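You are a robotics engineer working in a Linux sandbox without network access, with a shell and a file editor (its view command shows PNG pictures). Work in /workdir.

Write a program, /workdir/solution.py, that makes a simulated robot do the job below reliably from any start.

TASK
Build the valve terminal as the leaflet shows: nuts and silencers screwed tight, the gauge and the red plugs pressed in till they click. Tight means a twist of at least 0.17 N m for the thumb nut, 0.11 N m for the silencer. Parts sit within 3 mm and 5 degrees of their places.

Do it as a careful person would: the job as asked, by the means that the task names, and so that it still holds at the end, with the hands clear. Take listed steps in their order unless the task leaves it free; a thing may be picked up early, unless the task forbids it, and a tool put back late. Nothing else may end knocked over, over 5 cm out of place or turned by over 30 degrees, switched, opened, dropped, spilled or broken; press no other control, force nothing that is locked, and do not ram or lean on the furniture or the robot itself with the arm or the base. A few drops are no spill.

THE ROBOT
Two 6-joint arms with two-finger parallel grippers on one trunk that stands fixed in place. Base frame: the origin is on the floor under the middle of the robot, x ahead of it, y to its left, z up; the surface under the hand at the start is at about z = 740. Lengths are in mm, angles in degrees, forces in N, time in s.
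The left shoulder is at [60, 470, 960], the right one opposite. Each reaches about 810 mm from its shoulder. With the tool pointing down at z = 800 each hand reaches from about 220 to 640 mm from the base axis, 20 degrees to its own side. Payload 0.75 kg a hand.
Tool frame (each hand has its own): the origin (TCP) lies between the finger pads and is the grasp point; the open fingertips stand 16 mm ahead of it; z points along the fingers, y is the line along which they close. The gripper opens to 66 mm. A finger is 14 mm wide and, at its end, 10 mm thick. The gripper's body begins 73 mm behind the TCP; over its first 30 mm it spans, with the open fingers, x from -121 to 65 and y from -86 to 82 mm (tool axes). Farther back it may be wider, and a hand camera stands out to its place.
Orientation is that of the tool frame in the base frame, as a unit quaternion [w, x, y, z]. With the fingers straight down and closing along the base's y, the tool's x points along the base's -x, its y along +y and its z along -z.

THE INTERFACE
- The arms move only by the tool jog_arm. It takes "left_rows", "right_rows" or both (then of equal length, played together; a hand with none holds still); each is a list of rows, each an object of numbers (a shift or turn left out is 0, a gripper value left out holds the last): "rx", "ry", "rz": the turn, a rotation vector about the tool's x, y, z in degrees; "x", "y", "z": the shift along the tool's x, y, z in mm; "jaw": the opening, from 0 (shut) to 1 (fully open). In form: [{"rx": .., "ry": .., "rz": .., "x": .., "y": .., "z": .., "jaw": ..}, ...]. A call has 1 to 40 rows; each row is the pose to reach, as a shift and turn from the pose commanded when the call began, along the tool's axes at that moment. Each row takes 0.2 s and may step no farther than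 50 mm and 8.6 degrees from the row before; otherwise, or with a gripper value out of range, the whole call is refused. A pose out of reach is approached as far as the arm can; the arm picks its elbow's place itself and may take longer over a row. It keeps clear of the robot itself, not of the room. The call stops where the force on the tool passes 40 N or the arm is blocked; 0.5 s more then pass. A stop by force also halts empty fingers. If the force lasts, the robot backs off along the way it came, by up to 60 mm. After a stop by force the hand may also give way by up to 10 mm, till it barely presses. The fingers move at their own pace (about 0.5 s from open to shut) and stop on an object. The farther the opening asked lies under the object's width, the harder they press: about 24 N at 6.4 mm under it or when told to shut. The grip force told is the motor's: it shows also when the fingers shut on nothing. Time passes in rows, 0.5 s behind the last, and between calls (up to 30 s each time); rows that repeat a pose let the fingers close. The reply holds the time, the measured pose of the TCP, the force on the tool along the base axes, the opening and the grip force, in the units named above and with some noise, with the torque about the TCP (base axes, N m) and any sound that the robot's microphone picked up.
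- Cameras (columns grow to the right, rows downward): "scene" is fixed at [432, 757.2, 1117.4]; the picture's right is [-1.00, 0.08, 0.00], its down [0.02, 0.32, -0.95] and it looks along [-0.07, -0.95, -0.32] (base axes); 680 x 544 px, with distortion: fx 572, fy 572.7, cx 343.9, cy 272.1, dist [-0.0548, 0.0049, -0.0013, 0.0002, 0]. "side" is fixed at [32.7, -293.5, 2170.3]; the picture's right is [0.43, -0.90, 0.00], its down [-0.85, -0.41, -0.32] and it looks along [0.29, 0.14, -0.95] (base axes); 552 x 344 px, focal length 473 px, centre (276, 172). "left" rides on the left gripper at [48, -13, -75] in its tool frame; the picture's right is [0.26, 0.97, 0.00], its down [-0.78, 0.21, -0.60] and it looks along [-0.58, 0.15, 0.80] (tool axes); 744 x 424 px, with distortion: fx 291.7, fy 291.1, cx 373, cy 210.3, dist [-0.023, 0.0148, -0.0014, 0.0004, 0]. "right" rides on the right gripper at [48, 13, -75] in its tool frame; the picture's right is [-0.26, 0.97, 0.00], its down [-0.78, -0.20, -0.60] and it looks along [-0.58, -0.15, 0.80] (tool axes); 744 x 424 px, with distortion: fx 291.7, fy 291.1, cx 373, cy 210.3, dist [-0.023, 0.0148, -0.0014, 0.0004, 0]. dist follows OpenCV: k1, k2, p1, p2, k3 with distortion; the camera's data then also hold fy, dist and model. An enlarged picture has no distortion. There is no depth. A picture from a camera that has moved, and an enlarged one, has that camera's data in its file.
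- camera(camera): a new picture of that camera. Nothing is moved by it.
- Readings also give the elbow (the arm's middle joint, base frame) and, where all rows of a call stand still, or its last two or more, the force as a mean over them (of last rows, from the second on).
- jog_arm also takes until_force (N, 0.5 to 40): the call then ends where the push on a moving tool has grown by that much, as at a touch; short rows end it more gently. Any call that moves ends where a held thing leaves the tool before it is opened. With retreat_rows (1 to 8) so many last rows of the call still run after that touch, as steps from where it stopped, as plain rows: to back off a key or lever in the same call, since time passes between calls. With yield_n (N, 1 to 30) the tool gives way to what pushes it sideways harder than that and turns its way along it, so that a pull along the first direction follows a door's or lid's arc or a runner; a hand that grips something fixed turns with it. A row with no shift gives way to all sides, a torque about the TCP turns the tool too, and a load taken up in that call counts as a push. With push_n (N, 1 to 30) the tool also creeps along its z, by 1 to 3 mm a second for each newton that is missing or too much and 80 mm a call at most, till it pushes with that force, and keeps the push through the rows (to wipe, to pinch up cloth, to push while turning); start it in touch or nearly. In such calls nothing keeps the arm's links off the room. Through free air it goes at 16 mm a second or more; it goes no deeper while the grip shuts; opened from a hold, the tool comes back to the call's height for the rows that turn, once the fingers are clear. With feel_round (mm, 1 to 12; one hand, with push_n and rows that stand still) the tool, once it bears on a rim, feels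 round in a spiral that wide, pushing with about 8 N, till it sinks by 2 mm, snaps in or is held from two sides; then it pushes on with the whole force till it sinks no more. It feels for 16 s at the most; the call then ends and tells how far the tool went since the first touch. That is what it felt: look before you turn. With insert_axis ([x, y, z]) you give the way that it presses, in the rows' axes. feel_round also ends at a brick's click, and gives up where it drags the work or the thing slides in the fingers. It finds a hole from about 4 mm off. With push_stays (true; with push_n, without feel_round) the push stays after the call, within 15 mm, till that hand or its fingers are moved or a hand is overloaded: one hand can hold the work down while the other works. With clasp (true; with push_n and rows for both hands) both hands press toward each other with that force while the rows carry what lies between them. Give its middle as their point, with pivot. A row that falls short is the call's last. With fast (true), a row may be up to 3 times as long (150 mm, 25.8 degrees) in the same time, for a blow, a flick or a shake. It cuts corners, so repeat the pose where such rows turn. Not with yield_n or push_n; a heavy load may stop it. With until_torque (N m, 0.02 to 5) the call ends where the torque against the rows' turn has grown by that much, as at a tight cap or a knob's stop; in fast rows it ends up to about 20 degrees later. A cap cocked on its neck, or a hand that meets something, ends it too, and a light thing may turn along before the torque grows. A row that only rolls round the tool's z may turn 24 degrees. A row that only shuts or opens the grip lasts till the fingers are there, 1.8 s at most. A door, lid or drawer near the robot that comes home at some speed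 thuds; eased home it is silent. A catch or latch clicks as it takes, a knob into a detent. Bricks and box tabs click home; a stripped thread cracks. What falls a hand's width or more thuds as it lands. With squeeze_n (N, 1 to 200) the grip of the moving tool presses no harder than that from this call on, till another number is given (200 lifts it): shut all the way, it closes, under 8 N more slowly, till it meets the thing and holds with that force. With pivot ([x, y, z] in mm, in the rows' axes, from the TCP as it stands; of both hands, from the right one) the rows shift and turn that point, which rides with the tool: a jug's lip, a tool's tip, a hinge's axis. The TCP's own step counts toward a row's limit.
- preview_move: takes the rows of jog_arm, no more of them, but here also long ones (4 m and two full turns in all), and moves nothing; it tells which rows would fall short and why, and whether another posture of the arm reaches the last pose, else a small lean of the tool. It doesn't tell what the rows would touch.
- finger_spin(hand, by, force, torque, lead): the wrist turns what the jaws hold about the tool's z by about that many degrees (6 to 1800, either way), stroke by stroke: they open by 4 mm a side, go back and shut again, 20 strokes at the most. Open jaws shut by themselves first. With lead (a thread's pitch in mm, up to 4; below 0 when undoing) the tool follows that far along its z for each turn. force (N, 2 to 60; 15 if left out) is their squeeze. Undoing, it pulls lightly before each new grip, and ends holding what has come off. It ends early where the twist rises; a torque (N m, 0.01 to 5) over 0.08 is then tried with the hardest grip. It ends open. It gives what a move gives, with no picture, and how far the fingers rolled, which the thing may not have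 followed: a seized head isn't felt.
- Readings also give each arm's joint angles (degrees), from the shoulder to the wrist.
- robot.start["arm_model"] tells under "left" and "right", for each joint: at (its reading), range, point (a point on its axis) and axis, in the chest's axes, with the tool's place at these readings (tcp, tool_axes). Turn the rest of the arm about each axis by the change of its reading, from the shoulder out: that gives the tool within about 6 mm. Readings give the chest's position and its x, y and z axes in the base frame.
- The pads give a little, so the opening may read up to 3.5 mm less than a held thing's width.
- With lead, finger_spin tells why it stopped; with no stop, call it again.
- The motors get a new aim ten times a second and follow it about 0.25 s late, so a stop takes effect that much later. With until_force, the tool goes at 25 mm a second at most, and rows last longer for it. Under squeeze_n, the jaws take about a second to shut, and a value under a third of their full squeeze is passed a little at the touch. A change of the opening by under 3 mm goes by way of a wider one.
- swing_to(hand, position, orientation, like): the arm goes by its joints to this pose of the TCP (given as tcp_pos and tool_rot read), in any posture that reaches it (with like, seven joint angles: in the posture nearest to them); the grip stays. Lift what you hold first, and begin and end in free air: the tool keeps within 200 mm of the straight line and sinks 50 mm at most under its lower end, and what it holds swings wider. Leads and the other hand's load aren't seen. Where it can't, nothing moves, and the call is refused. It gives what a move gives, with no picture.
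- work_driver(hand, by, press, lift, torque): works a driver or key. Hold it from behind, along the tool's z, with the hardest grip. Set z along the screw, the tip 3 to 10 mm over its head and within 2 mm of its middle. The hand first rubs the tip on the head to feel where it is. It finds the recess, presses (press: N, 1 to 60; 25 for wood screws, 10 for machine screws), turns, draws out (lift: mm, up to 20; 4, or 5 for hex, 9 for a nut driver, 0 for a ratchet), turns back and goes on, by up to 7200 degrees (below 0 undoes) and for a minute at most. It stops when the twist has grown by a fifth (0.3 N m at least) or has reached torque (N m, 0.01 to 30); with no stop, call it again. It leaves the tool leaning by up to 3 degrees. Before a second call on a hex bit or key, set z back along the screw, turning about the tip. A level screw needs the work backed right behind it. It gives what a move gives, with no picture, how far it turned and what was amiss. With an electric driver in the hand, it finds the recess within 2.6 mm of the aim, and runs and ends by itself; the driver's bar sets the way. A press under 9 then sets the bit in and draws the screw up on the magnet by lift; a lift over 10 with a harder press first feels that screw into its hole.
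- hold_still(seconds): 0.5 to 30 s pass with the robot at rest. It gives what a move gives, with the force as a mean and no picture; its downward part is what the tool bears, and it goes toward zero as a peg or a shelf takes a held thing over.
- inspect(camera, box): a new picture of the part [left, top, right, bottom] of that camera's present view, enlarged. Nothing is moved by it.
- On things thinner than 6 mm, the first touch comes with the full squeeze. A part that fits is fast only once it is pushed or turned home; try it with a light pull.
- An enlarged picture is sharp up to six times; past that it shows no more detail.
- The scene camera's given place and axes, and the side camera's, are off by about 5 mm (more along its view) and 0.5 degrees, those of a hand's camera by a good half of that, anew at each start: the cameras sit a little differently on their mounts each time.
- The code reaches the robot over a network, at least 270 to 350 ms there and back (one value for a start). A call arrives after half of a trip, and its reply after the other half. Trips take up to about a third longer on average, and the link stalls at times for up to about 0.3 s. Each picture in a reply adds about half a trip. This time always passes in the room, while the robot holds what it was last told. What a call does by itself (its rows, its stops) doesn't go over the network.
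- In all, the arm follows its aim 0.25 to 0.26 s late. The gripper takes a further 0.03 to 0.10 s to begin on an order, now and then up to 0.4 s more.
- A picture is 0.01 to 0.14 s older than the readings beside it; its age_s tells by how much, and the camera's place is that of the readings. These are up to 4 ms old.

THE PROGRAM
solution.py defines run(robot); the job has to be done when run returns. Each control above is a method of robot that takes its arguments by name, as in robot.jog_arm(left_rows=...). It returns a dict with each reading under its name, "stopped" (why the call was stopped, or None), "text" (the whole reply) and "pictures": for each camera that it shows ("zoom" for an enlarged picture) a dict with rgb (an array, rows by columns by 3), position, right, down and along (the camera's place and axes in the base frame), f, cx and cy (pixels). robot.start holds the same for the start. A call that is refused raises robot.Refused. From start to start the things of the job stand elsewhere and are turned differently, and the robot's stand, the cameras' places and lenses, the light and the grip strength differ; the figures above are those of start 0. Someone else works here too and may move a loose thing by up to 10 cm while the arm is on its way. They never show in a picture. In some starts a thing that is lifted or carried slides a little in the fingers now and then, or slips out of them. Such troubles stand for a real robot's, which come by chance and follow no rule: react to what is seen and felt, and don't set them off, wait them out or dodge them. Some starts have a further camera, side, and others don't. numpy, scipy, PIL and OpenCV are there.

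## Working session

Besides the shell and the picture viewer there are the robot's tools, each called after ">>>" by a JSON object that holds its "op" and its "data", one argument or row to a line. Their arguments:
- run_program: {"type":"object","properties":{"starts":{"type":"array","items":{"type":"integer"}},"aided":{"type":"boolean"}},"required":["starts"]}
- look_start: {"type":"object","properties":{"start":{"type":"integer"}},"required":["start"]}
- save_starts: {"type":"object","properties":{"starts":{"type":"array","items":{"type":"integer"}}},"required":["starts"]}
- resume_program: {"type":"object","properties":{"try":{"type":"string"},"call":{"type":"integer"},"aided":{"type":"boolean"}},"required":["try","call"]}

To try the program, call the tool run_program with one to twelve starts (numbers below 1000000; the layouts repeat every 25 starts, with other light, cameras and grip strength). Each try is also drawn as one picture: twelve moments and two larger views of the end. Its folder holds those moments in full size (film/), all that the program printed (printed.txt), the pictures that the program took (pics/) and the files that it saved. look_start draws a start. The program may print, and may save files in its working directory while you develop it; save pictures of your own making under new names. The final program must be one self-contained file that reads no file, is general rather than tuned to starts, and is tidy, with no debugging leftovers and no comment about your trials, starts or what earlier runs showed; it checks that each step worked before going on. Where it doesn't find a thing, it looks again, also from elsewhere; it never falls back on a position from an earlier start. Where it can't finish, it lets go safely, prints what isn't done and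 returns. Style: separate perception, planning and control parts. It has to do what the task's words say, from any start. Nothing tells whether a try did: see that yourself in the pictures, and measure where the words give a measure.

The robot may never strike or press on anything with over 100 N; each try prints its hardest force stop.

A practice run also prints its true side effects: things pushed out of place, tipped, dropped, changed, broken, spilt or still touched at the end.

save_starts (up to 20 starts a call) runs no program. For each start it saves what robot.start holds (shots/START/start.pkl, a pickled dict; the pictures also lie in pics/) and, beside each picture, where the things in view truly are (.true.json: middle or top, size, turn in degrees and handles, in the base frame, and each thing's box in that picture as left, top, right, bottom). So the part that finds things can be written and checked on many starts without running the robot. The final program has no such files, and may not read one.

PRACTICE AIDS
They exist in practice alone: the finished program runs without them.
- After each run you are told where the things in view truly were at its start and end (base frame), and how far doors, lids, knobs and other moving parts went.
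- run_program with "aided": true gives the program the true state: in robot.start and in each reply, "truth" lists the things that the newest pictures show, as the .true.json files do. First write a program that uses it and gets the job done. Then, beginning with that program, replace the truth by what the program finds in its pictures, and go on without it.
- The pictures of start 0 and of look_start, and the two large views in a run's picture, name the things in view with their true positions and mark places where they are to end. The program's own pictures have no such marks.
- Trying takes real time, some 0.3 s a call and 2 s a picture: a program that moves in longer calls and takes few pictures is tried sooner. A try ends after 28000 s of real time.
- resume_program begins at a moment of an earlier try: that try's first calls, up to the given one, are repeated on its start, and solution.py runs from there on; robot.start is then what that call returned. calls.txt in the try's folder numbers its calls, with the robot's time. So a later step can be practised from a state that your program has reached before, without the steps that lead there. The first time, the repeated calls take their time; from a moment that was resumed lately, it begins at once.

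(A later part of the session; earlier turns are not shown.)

```bash
cd /workdir && ls -la . src exp && wc -l src/* exp/*
```

```text
.:
total 112
drwxr-xr-x 10 agent agent  4096 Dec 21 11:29 .
drwxr-xr-x 22 root  root   4096 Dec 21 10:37 ..
drwxr-xr-x  2 agent agent  4096 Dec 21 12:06 __pycache__
drwxr-xr-x  2 agent agent  4096 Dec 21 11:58 exp
-rwxr-xr-x  1 agent agent   162 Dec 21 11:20 mk
-rwxr-xr-x  1 agent agent   270 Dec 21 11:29 mont
drwxr-xr-x  2 agent agent  4096 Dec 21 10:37 pics
-rwxr-xr-x  1 agent agent    75 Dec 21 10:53 py
drwxr-xr-x 19 agent agent  4096 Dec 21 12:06 runs
drwxr-xr-x 30 agent agent  4096 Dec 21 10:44 shots
-rw-r--r--  1 agent agent 51457 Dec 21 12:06 solution.py
drwxr-xr-x  2 agent agent  4096 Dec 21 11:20 src
drwxr-xr-x  3 agent agent  4096 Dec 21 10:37 start0
drwxr-xr-x  2 agent agent  4096 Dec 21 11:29 tmp
-rw-r--r--  1 agent agent   621 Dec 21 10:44 tools_m.py

exp:
total 72
drwxr-xr-x  2 agent agent 4096 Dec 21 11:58 .
drwxr-xr-x 10 agent agent 4096 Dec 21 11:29 ..
-rw-r--r--  1 agent agent  254 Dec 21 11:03 all.py
-rw-r--r--  1 agent agent 1775 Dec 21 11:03 ba.py
-rw-r--r--  1 agent agent 3208 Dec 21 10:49 base.py
-rw-r--r--  1 agent agent 2759 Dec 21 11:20 dev.py
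-rw-r--r--  1 agent agent 3896 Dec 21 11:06 dims.py
-rw-r--r--  1 agent agent 1278 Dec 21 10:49 e1.py
-rw-r--r--  1 agent agent 2189 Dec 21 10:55 e2.py
-rw-r--r--  1 agent agent 1247 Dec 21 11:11 e3.py
-rw-r--r--  1 agent agent  653 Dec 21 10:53 kin.py
-rw-r--r--  1 agent agent 7574 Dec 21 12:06 x0.py
-rw-r--r--  1 agent agent  712 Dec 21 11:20 x1.py
-rw-r--r--  1 agent agent 1006 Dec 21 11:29 x2.py
-rw-r--r--  1 agent agent 1151 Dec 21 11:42 x3.py
-rw-r--r--  1 agent agent 1524 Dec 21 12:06 x4.py
-rw-r--r--  1 agent agent 1116 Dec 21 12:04 x5.py

src:
total 52
drwxr-xr-x  2 agent agent  4096 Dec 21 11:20 .
drwxr-xr-x 10 agent agent  4096 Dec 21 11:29 ..
-rw-r--r--  1 agent agent  7316 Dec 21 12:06 10_geometry.py
-rw-r--r--  1 agent agent  3866 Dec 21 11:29 20_parts.py
-rw-r--r--  1 agent agent 11887 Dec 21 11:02 30_fit.py
-rw-r--r--  1 agent agent  3142 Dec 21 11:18 40_kin.py
-rw-r--r--  1 agent agent  6197 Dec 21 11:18 42_calibration.py
-rw-r--r--  1 agent agent  7192 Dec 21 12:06 60_arm.py
  196 src/10_geometry.py
   74 src/20_parts.py
  222 src/30_fit.py
   65 src/40_kin.py
  124 src/42_calibration.py
  145 src/60_arm.py
    4 exp/all.py
   29 exp/ba.py
   62 exp/base.py
   59 exp/dev.py
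   53 exp/dims.py
   27 exp/e1.py
   44 exp/e2.py
   22 exp/e3.py
   15 exp/kin.py
  112 exp/x0.py
   14 exp/x1.py
   18 exp/x2.py
   22 exp/x3.py
   25 exp/x4.py
   19 exp/x5.py
 1351 total
```

```bash
cd /workdir && cat src/10_geometry.py src/20_parts.py
```

```text
import itertools
from dataclasses import dataclass, field

import cv2
import numpy as np
from scipy.optimize import nnls
from scipy.spatial.transform import Rotation


# ======================================================================================
# Geometry: poses are 4 x 4 matrices; lengths in mm, angles in degrees
# ======================================================================================

X, Y, Z = np.eye(3)


def turn(vector):
    """Rotation matrix of a rotation vector in degrees."""
    return cv2.Rodrigues(np.radians(np.asarray(vector, float)))[0]


def turn_vector(rotation):
    return np.degrees(Rotation.from_matrix(rotation).as_rotvec())


def pose(position=(0, 0, 0), rotation=None):
    result = np.eye(4)
    result[:3, 3] = position
    if rotation is not None:
        result[:3, :3] = rotation
    return result


def turned(vector):
    return pose(rotation=turn(vector))


def inverse(frame):
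    back = frame[:3, :3].T
    return pose(-back @ frame[:3, 3], back)


def apply(frame, points):
    return np.asarray(points, float) @ frame[:3, :3].T + frame[:3, 3]


def moved(frame, shift):
    return pose(shift) @ frame


def twist_pose(twist):
    """Pose of six numbers: a shift and a rotation vector."""
    return pose(twist[:3], turn(twist[3:]))


def pose_twist(frame):
    return np.r_[frame[:3, 3], turn_vector(frame[:3, :3])]


def adjoint(frame):
    """Turns a small twist in `frame` into the same motion in the frame that it is given in."""
    result = np.kron(np.eye(2), frame[:3, :3])
    result[:3, 3:] = np.radians(np.cross(frame[:3, 3], frame[:3, :3].T).T)
    return result


def spread(*deviations):
    return np.diag(np.square(deviations))


def unit(vector):
    return vector / np.maximum(np.linalg.norm(vector, axis=-1, keepdims=True), 1e-9)


def angle_between(a, b):
    return float(np.degrees(np.arccos(np.clip(unit(a) @ unit(b), -1, 1))))


def heading(vector):
    return float(np.degrees(np.arctan2(vector[1], vector[0])))


def wrap(angle):
    return (angle + 180.0) % 360.0 - 180.0


@dataclass
class Solid:
    """A convex piece between two parallel polygons whose corners run anticlockwise about z."""
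    bottom: np.ndarray
    top: np.ndarray
    colour: tuple
    painted: bool = False


def rectangle(x, y, z):
    return np.array([[x[0], y[0], z], [x[1], y[0], z], [x[1], y[1], z], [x[0], y[1], z]], float)


def circle(radius, z, at=(0, 0), corners=24):
    angles = np.arange(corners) * 2 * np.pi / corners
    radius = radius * 2 / (1 + np.cos(np.pi / corners))
    return np.c_[at[0] + radius * np.cos(angles), at[1] + radius * np.sin(angles), np.full(corners, z)]


def block(x, y, z, colour):
    return Solid(rectangle(x, y, z[0]), rectangle(x, y, z[1]), colour)


def rod(radius, z, colour, at=(0, 0), top_radius=None, corners=24):
    return Solid(circle(radius, z[0], at, corners), circle(top_radius or radius, z[1], at, corners), colour)


def paint(outline, colour):
    """A flat mark, such as a gasket or the mouth of a hole, on a level face."""
    return Solid(outline - 0.02 * Z, outline + 0.05 * Z, colour, painted=True)


class Shape:
    """A union of convex solids: casts rays, lists its visible edges and tells distances."""

    def __init__(self, solids):
        self.solids = solids
        most = max(len(solid.top) for solid in solids) + 2
        planes, ends, sides, owners = [], [], [], []
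        for index, solid in enumerate(solids):
            low, high = solid.bottom, solid.top
            count = len(low)
            this, after = np.arange(count), (np.arange(count) + 1) % count
            normals = np.r_[unit(np.cross(low[after] - low, high - low)), [-Z, Z]]
            faces = np.c_[normals, -np.sum(normals * np.r_[low, low[:1], high[:1]], axis=1)]
            planes.append(faces[np.minimum(np.arange(most), count + 1)])
            lid = np.full(count, count + 1)
            groups = [(high, high[after], lid if solid.painted else this, lid)]
            if not solid.painted:
                groups += [(low, low[after], this, lid - 1), (low[after], high[after], this, after)]
            for start, end, first, second in groups:
                ends.append(np.stack([start, end], 1))
                sides.append(np.stack([faces[first], faces[second]], 1))
                owners.append(np.full(count, index))
        self.planes = np.array(planes)
        self.edge_ends, self.edge_sides, self.edge_owner = map(np.concatenate, (ends, sides, owners))
        bend = np.sum(self.edge_sides[:, 0, :3] * self.edge_sides[:, 1, :3], axis=1)
        self.edge_sharp = (bend < 0.5) | (bend > 0.99999)
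        corners = [np.r_[solid.bottom, solid.top] for solid in solids]
        self.corners = np.concatenate(corners)
        self.centres = np.array([points.mean(0) for points in corners])
        self.radii = np.array([np.linalg.norm(points - points.mean(0), axis=1).max() for points in corners])
        self.colours = np.array([solid.colour for solid in solids], float)
        self.middle = (self.corners.min(0) + self.corners.max(0)) / 2
        self.radius = float(np.linalg.norm(self.corners - self.middle, axis=1).max())

    def cast(self, origin, rays):
        """For each ray: the multiple of it at which it first hits, the solid hit and the normal there."""
        depth = np.full(len(rays), np.inf)
        solid = np.full(len(rays), -1)
        normal = np.zeros((len(rays), 3))
        towards = self.centres - origin
        ahead = unit(rays) @ towards.T
        ray, piece = np.nonzero((np.sum(towards ** 2, 1) - ahead ** 2 < self.radii ** 2) & (ahead > -self.radii))
        if len(ray) == 0:
            return depth, solid, normal
        height = (self.planes[..., :3] @ origin + self.planes[..., 3])[piece]
        slope = np.einsum("nfk,nk->nf", self.planes[piece, :, :3], rays[ray])
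        slope[slope == 0] = 1e-12
        crossing = -height / slope
        entries = np.where(slope < 0, crossing, -np.inf)
        face = entries.argmax(1)
        enter = entries[np.arange(len(face)), face]
        hit = np.nonzero((enter < np.where(slope > 0, crossing, np.inf).min(1)) & (enter > 0))[0]
        hit = hit[np.argsort(-enter[hit])]
        depth[ray[hit]] = enter[hit]
        solid[ray[hit]] = piece[hit]
        normal[ray[hit]] = self.planes[piece[hit], face[hit], :3]
        return depth, solid, normal

    def facing_edges(self, eye):
        """Indices of the outline and of the sharp edges that face the eye."""
        facing = self.edge_sides[..., :3] @ eye + self.edge_sides[..., 3] > 0
        return np.nonzero((facing[:, 0] != facing[:, 1]) | (facing.all(1) & self.edge_sharp))[0]

    def distance(self, points, within):
        """The least distance of the points from the shape (negative inside), capped at `within`."""
        points = points[np.linalg.norm(points - self.middle, axis=1) < self.radius + within]
        gaps = np.linalg.norm(points[:, None] - self.centres, axis=2)
        point, piece = np.nonzero(gaps < self.radii + within)
        if len(point) == 0:
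            return within
        heights = np.einsum("nfk,nk->nf", self.planes[piece, :, :3], points[point]) + self.planes[piece, :, 3]
        return min(within, float(heights.max(1).min()))


@dataclass
class Body:
    shape: Shape
    frame: np.ndarray


# ======================================================================================
# The things of the job. A part's origin is the middle of its foot; z is up when it stands.
# ======================================================================================

FULL_OPENING = 66.0
TABLE_TOP = 740.0
MANIFOLD_HEIGHT = 36.0
STATIONS = (56.0, 28.0, 0.0, -28.0, -56.0)
PORTS = (-47.0, -71.0)
PORT_TOP = 10.0
PIN_TOP = 7.5
STUDS = ((-10.0, 90.0), (-10.0, -90.0))
STUD_TOP = 53.5
EXHAUSTS = ((12.0, -140.0), (-66.0, -140.0))
GAUGE_PORT = (-27.0, -180.0)

MAT, ALUMINIUM, STEEL, GREY = (92, 128, 105), (185, 185, 178), (150, 150, 140), (150, 155, 158)
DARK, BLACK, WHITE, HOLE = (62, 62, 62), (42, 42, 42), (215, 215, 205), (85, 85, 80)
BLUE, GREEN, ORANGE, RED = (55, 115, 195), (55, 155, 75), (215, 85, 45), (195, 40, 42)
BRASS, OLIVE, BRONZE, YELLOW = (165, 135, 55), (85, 100, 40), (160, 110, 55), (210, 165, 40)


def manifold_shape():
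    """The origin lies on the top face at the middle station; the ports are on the side of -x."""
    solids = [block((-84, 34), (-204, 110), (-30, 0), ALUMINIUM),
              block((-90, 42), (-233, 139), (-MANIFOLD_HEIGHT, -30), DARK)]
    for y in STATIONS:
        solids.append(paint(rectangle((-26, 26), (y - 10.5, y + 10.5), 0), DARK))
        solids += [paint(circle(2.2, 0.05, (x, y), 12), STEEL) for x in (2, -4, -10)]
        solids += [rod(2, (0, PIN_TOP), HOLE, (x, y), 1.2, 12) for x in (-19, 12)]
        for x in PORTS:
            solids += [rod(6.8, (0, 8), ALUMINIUM, (x, y), corners=16), rod(7.2, (8, PORT_TOP), BLUE, (x, y)),
                       paint(circle(3.3, PORT_TOP, (x, y), 16), HOLE)]
    solids += [rod(3, (0, STUD_TOP), STEEL, at, corners=16) for at in STUDS]
    solids += [paint(circle(5.2, 0, at), HOLE) for at in EXHAUSTS]
    return Shape(solids + [paint(circle(4.4, 0, GAUGE_PORT), HOLE)])


def valve_shape(colour):
    return Shape([block((-27, 27), (-11, 11), (0, 30), GREY), block((3.8, 27), (-10.7, 10.7), (30, 45.3), colour),
                  block((-27.6, -27), (-10, 10), (3, 25.7), BLACK), paint(circle(2, 45.3, (20.7, 0), 12), YELLOW)])


def finger_solids(opening):
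    """Both fingers in the tool's frame, from their tips back to the gripper's body."""
    sections = [(16.6, 5.2, 0.4, 2.3), (-24, 17.4, 3.5, 19), (-34, 25, 5, 25), (-60, 30, 7, 27)]
    solids = []
    for side in (1, -1):
        rings = [rectangle((-half, half), sorted([side * (opening / 2 + inner), side * (opening / 2 + outer)]), z)
                 for z, half, inner, outer in sections]
        solids += [Solid(back, front, BLACK) for front, back in zip(rings, rings[1:])]
    return solids


MANIFOLD = manifold_shape()
TABLE = Shape([block((-2000, 2000), (-2000, 2000), (-20, 0), MAT)])
SHAPES = {
    "blue valve": valve_shape(BLUE),
    "green valve": valve_shape(GREEN),
    "orange valve": valve_shape(ORANGE),
    "blanking block": Shape([block((-27, 27), (-11, 11), (0, 30), BLACK),
                             block((8.2, 24.2), (-8.1, 8.1), (30, 33.4), WHITE)]),
    "clamp bar": Shape([block((-8, 8), (-102, 102), (0, 10), BRASS)]
                       + [paint(circle(3.7, 10, (0, y)), (70, 55, 25)) for y in (90, -90)]),
    "thumb nut": Shape([rod(9.4, (0, 4), BLACK), rod(12.2, (4, 18.3), BLACK),
                        paint(circle(3.3, 18.3, corners=16), (8, 8, 8))]),
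    "silencer": Shape([rod(4.9, (0, 7.6), OLIVE), rod(9.8, (7.6, 22.5), OLIVE),
                       rod(8.5, (22.5, 43.2), BRONZE, top_radius=6.3), rod(6.3, (43.2, 45), BRONZE, top_radius=4.7)]),
    "gauge": Shape([rod(3.7, (0, 8), OLIVE), rod(6.4, (8, 17), OLIVE), rod(17.9, (17, 34.8), BLACK, corners=32),
                    paint(circle(15.9, 34.8, corners=32), WHITE)]),
    "red plug": Shape([rod(2.8, (0, 8.8), RED), rod(6, (8.8, 25.6), RED), rod(6, (25.6, 27), RED, top_radius=4.7)]),
}
```

```bash
cd /workdir && cat src/30_fit.py src/40_kin.py
```

```text
# ======================================================================================
# Perception: pictures, and fitting a shape's edges to them
# ======================================================================================

COLOUR_AXES = np.array([[1 / 3, 1 / 3, 1 / 3], [0.8, -0.8, 0], [-0.4, -0.4, 0.8]], np.float32)


class Picture:
    """A picture without distortion. `frame` is the camera's pose: x right, y down, z along."""

    def __init__(self, data):
        self.f, self.centre = float(data["f"]), np.array([data["cx"], data["cy"]], float)
        rgb = np.ascontiguousarray(data["rgb"][..., :3])
        if data.get("dist") is not None:
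            lens = np.array([[self.f, 0, data["cx"] - 0.5], [0, data["fy"], data["cy"] - 0.5], [0, 0, 1]])
            plain = np.array([[self.f, 0, data["cx"] - 0.5], [0, self.f, data["cy"] - 0.5], [0, 0, 1]])
            maps = cv2.initUndistortRectifyMap(lens, np.array(data["dist"]), None, plain, rgb.shape[1::-1], cv2.CV_32F)
            rgb = cv2.remap(rgb, *maps, cv2.INTER_CUBIC, borderMode=cv2.BORDER_REPLICATE)
        self.centre -= 0.5
        self.rgb = rgb
        self.size = np.array(rgb.shape[1::-1])
        axes = np.column_stack([data["right"], data["down"], data["along"]])
        self.frame = pose(data["position"], Rotation.from_matrix(axes).as_matrix())
        self._blurred = {}

    def project(self, points):
        """Pixels of points given in the camera's frame."""
        return points[..., :2] / np.maximum(points[..., 2:], 1e-3) * self.f + self.centre

    def rays(self, pixels):
        flat = (pixels - self.centre) / self.f
        return np.concatenate([flat, np.ones_like(flat[..., :1])], -1)

    def shows(self, pixels, margin=0.0):
        return np.all((pixels >= margin) & (pixels <= self.size - 1 - margin), axis=-1)

    def colours_at(self, pixels, blur):
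        """Brightness and two colour differences at a two-dimensional array of pixels."""
        if blur not in self._blurred:
            self._blurred[blur] = cv2.GaussianBlur(self.rgb.astype(np.float32) @ COLOUR_AXES.T, (0, 0), blur)
        pixels = pixels.astype(np.float32)
        return cv2.remap(self._blurred[blur], pixels, None, cv2.INTER_LINEAR, borderMode=cv2.BORDER_REPLICATE)


@dataclass
class Hits:
    depth: np.ndarray
    body: np.ndarray
    solid: np.ndarray
    normal: np.ndarray
    colour: np.ndarray


def cast_rays(bodies, rays):
    """What rays from the camera meet first; the bodies' frames are given in the camera's frame."""
    count = len(rays)
    hits = Hits(np.full(count, np.inf), np.full(count, -1), np.full(count, -1), np.zeros((count, 3)),
                np.zeros((count, 3)))
    for index, body in enumerate(bodies):
        rotation = body.frame[:3, :3]
        depth, solid, normal = body.shape.cast(-body.frame[:3, 3] @ rotation, rays @ rotation)
        nearer = depth < hits.depth
        hits.depth[nearer], hits.body[nearer], hits.solid[nearer] = depth[nearer], index, solid[nearer]
        hits.normal[nearer] = normal[nearer] @ rotation.T
        hits.colour[nearer] = body.shape.colours[solid[nearer]]
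    return hits


def expected_colours(hits, up):
    """The colours that hits should show, and by how much the light may change their brightness."""
    level = np.clip(hits.normal @ up, 0, 1)
    colours = hits.colour @ COLOUR_AXES.T * (0.62 + 0.38 * level)[:, None]
    return colours, colours[:, 0] * (0.3 - 0.18 * level) + 4


@dataclass
class EdgeSamples:
    """Points on a shape's visible edges, with the change of colour that is expected across each."""
    edge: np.ndarray
    share: np.ndarray
    points: np.ndarray
    pixels: np.ndarray
    normals: np.ndarray
    contrast: np.ndarray

    def pick(self, chosen):
        return EdgeSamples(*(values[chosen] for values in vars(self).values()))


def sample_edges(picture, body, others, up, step, guard):
    """Samples the body's edges, leaving out what is hidden or lies within `guard` pixels of a nearer thing."""
    shape = body.shape
    edges = shape.facing_edges(inverse(body.frame)[:3, 3])
    ends = apply(body.frame, shape.edge_ends[edges])
    lengths = np.linalg.norm(ends[:, 1] - ends[:, 0], axis=1) * picture.f / np.maximum(ends[..., 2].mean(1), 40)
    along = np.r_[0, np.cumsum(lengths)]
    marks = np.arange(step / 2, along[-1], step)
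    which = np.searchsorted(along, marks) - 1
    share = (marks - along[which]) / lengths[which]
    direction = ends[which, 1] - ends[which, 0]
    seen = ends[which, 0] + share[:, None] * direction
    pixels = picture.project(seen)
    tangent = picture.project(seen + 0.1 * unit(direction)) - pixels
    normals = unit(tangent[:, ::-1] * [1, -1])
    samples = EdgeSamples(edges[which], share, apply(inverse(body.frame), seen), pixels, normals, seen)
    samples = samples.pick((seen[:, 2] > 15) & picture.shows(pixels, 4))
    if len(samples.edge) > 1500:
        samples = samples.pick(np.linspace(0, len(samples.edge) - 1, 1500).astype(int))
    count, depth = len(samples.edge), samples.contrast[:, 2]
    offsets = np.array([-1.0, 1.0, 0.0, -guard, guard])[:, None, None]
    hits = cast_rays([body] + others, picture.rays((samples.pixels + offsets * samples.normals).reshape(-1, 2)))
    colours, doubt = expected_colours(hits, up)
    colours, doubt = colours.reshape(5, count, 3), doubt.reshape(5, count)
    owner, solid, near = hits.body.reshape(5, count), hits.solid.reshape(5, count), hits.depth.reshape(5, count)
    normal = hits.normal.reshape(5, count, 3)
    visible = (near[2] > depth - 0.4) & ((owner[:2] == 0) & (solid[:2] == shape.edge_owner[samples.edge])).any(0)
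    visible &= ~((owner[3:] > 0) & (near[3:] < depth - 2 - 3 * guard * depth / picture.f)).any(0)
    contrast = colours[1] - colours[0]
    visible &= (np.abs(contrast).sum(1) > 6) | (np.sum(normal[0] * normal[1], 1) < 0.5)
    contrast[:, 0] = np.sign(contrast[:, 0]) * np.maximum(np.abs(contrast[:, 0]) - 0.8 * (doubt[0] + doubt[1]), 0)
    contrast[(owner[:2] < 0).any(0)] = 0
    samples.contrast = contrast
    return samples.pick(visible)


def edge_response(picture, samples, pixels, pitch):
    """How strongly the picture shows each sample's edge at pixels (samples x places x 2), from 0 to 1."""
    across = samples.normals[:, None] * pitch
    change = picture.colours_at(pixels + across, 0.8 * pitch) - picture.colours_at(pixels - across, 0.8 * pitch)
    known = np.linalg.norm(samples.contrast, axis=1) > 10
    signed = np.einsum("npk,nk->np", change, unit(samples.contrast))
    strength = np.where(known[:, None], np.maximum(signed, 0), 0.6 * np.linalg.norm(change, axis=2))
    return strength / (strength + 12)


def find_edges(picture, samples, pitch, reach):
    """The three best edges across each sample: their offsets in pixels and their strengths."""
    offsets = np.arange(-reach - 1, reach + 2) * pitch
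    response = edge_response(picture, samples, samples.pixels[:, None] + offsets[:, None] * samples.normals[:, None],
                             pitch)
    before, here, after = response[:, :-2], response[:, 1:-1], response[:, 2:]
    peaks = np.where((here > before) & (here >= after) & (here > 0.17), here, 0)
    places = offsets[1:-1] + pitch * 0.5 * (before - after) / np.minimum(before - 2 * here + after, -1e-6)
    best = np.argsort(-peaks, axis=1)[:, :3]
    strengths = np.take_along_axis(peaks, best, 1)
    return np.where(strengths > 0, np.take_along_axis(places, best, 1), 1e3), strengths


def best_shift(picture, samples, pitch, reach):
    """The shift of all samples within the picture at which they meet the most edges."""
    samples = samples.pick(np.linspace(0, len(samples.edge) - 1, min(len(samples.edge), 250)).astype(int))
    line = np.arange(-int(reach / pitch), int(reach / pitch) + 1) * pitch
    shifts = np.stack(np.meshgrid(line, line), -1).reshape(-1, 2)
    scores = edge_response(picture, samples, samples.pixels[:, None] + shifts, pitch).mean(0)
    return shifts[np.argmax(scores * (1 - 0.15 * np.sum(shifts ** 2, 1) / reach ** 2))]


def pixel_jacobian(picture, frame, points, normals):
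    """How far points move along their normals in the picture for a twist in the body's frame."""
    seen = apply(frame, points)
    pull = np.c_[normals, -np.sum(normals * seen[:, :2], 1) / seen[:, 2]] * (picture.f / seen[:, 2:])
    pull = pull @ frame[:3, :3]
    return np.c_[pull, np.radians(np.cross(points, pull))]


@dataclass
class Fit:
    """A shape's pose in the camera's frame; `information` is what the pictures alone tell of its twist."""
    frame: np.ndarray
    information: np.ndarray
    support: float
    samples: int


def fit_shape(pictures, shape, guess, prior, others, up, slack):
    """Fits the shape to pictures taken from one place.

    `guess` is its pose in the camera's frame, `prior` the covariance of a twist about that pose, `others`
    are the bodies round it, and `slack` (mm) is how far to the side it is looked for."""
    frame, weight_of_prior = guess, np.linalg.inv(prior)
    distance = max(apply(guess, shape.middle)[2], 60)
    sharpest = max(picture.f for picture in pictures)
    coarse = np.clip(slack * sharpest / distance / 6, 1, max(1, min(shape.radius, 25) * sharpest / distance / 12))
    pitches = [2 ** level for level in range(int(round(np.log2(coarse))), -1, -1)]
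    samples = sample_edges(pictures[0], Body(shape, frame), others, up, 3, 2)
    if len(samples.edge) > 10 and slack * pictures[0].f / distance > 4:
        pitch = max(1, int(pitches[0] * pictures[0].f / sharpest))
        shift = best_shift(pictures[0], samples, pitch, min(slack * pictures[0].f / distance, 25 * pitch))
        frame = moved(frame, np.r_[shift, 0] * np.median(apply(frame, samples.points)[:, 2]) / pictures[0].f)
    information, support, count = np.zeros((6, 6)), 0.0, 0
    for pitch, reach in [(pitches[0], 6)] + [(pitch, 4) for pitch in pitches] + [(1, 3)]:
        found = []
        for picture in pictures:
            own = max(1, int(round(pitch * picture.f / sharpest)))
            samples = sample_edges(picture, Body(shape, frame), others, up, 3, 2 + own * reach / 2)
            if len(samples.edge):
                found.append((picture, samples, own, *find_edges(picture, samples, own, reach)))
        if not found:
            return Fit(guess, np.zeros((6, 6)), 0.0, 0)
        for tolerance in reach * np.array([0.6, 0.45, 0.35, 0.3]):
            information, pull, agreeing, count = np.zeros((6, 6)), np.zeros(6), 0.0, 0
            for picture, samples, own, offsets, strengths in found:
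                now = np.sum((picture.project(apply(frame, samples.points)) - samples.pixels) * samples.normals, 1)
                misses = offsets - now[:, None]
                scale = np.maximum(tolerance * own, 0.12 * picture.f / distance)
                weights = strengths / (1 + (misses / scale) ** 2) ** 2
                chosen = weights.argmax(1)[:, None]
                miss, weight = np.take_along_axis(misses, chosen, 1)[:, 0], np.take_along_axis(weights, chosen, 1)[:, 0]
                noise = 0.5 * own + 0.1 * picture.f / distance
                weight = weight * min(1.0, 60 / len(miss)) / noise ** 2
                jacobian = pixel_jacobian(picture, frame, samples.points, samples.normals)
                information += jacobian.T @ (jacobian * weight[:, None])
                pull += jacobian.T @ (miss * weight)
                clear = np.linalg.norm(samples.contrast, axis=1) > 10
                agreeing += np.sum(clear & (np.abs(miss) < 1.2 + 0.35 * picture.f / distance))
                count += int(clear.sum())
            away = pose_twist(inverse(guess) @ frame)
            frame = frame @ twist_pose(np.linalg.solve(information + weight_of_prior, pull - weight_of_prior @ away))
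            support = agreeing / max(count, 1)
    return Fit(frame, information, float(support), count)


# ======================================================================================
# Planning: the arms' kinematics
# ======================================================================================

UPPER_ARM = (59.55, 300.0)
FOREARM = 300.0
WRIST_TO_TCP = 199.6


def about(axis, angle):
    c, s = np.cos(np.radians(angle)), np.sin(np.radians(angle))
    if axis == "z":
        return np.array([[c, -s, 0], [s, c, 0], [0, 0, 1]])
    return np.array([[c, 0, s], [0, 1, 0], [-s, 0, c]])


class Linkage:
    """The nominal arm. Joints: waist, shoulder, elbow, forearm roll, wrist pitch, wrist roll."""

    def __init__(self, hand, start):
        model = start["arm_model"][hand]
        self.shoulder = np.array(model["point"][1]) + np.round(start["chest position"])
        self.sense = np.array([1, 1, 1, 1, 1, 1]) if hand == "right" else np.array([-1, 1, 1, -1, 1, -1])
        self.low, self.high = np.delete(np.array(model["range"]), 2, axis=0).T

    def points(self, joints):
        """The elbow, the wrist and the tool's pose."""
        q = joints * self.sense
        upper = about("z", q[0]) @ about("y", q[1])
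        elbow = self.shoulder + upper @ [UPPER_ARM[0], 0, UPPER_ARM[1]]
        fore = upper @ about("y", q[2])
        wrist = elbow + FOREARM * fore[:, 2]
        tool = fore @ about("z", q[3]) @ about("y", q[4]) @ about("z", q[5])
        return elbow, wrist, pose(wrist + WRIST_TO_TCP * tool[:, 2], tool)

    def twists(self, joints):
        """How one degree of each joint moves the tool: six columns of twists in the base frame."""
        q = joints * self.sense
        elbow, wrist, tool = self.points(joints)
        level = about("z", q[0])[:, 1]
        fore = about("z", q[0]) @ about("y", q[1] + q[2]) @ about("z", q[3])
        axes = np.array([Z, level, level, fore[:, 2], fore[:, 1], tool[:3, 2]]) * self.sense[:, None]
        places = np.array([self.shoulder, self.shoulder, elbow, wrist, wrist, wrist])
        return np.c_[np.radians(np.cross(places, axes)), axes].T

    def forward(self, joints):
        return self.points(joints)[2]

    def backward(self, tool, near=None):
        """Joint angles for a pose of the tool, elbow up and wrist bent down; None when it is too far."""
        reach = tool[:3, 3] - WRIST_TO_TCP * tool[:3, 2] - self.shoulder
        upper, offset = np.hypot(*UPPER_ARM), np.arctan2(*UPPER_ARM)
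        cosine = (reach @ reach - upper ** 2 - FOREARM ** 2) / (2 * upper * FOREARM)
        if abs(cosine) > 1:
            return None
        bend = np.arccos(cosine)
        lean = np.arctan2(np.hypot(*reach[:2]), reach[2]) - np.arctan2(FOREARM * np.sin(bend), upper + FOREARM * cosine)
        arm = np.degrees([np.arctan2(reach[1], reach[0]), lean - offset, bend + offset])
        rest = (about("z", arm[0]) @ about("y", arm[1] + arm[2])).T @ tool[:3, :3]
        wrist = np.degrees([np.arctan2(rest[1, 2], rest[0, 2]), np.arccos(np.clip(rest[2, 2], -1, 1)),
                            np.arctan2(rest[2, 1], -rest[2, 0])])
        joints = np.r_[arm, wrist] * self.sense
        return joints if near is None else near + wrap(joints - near)
```

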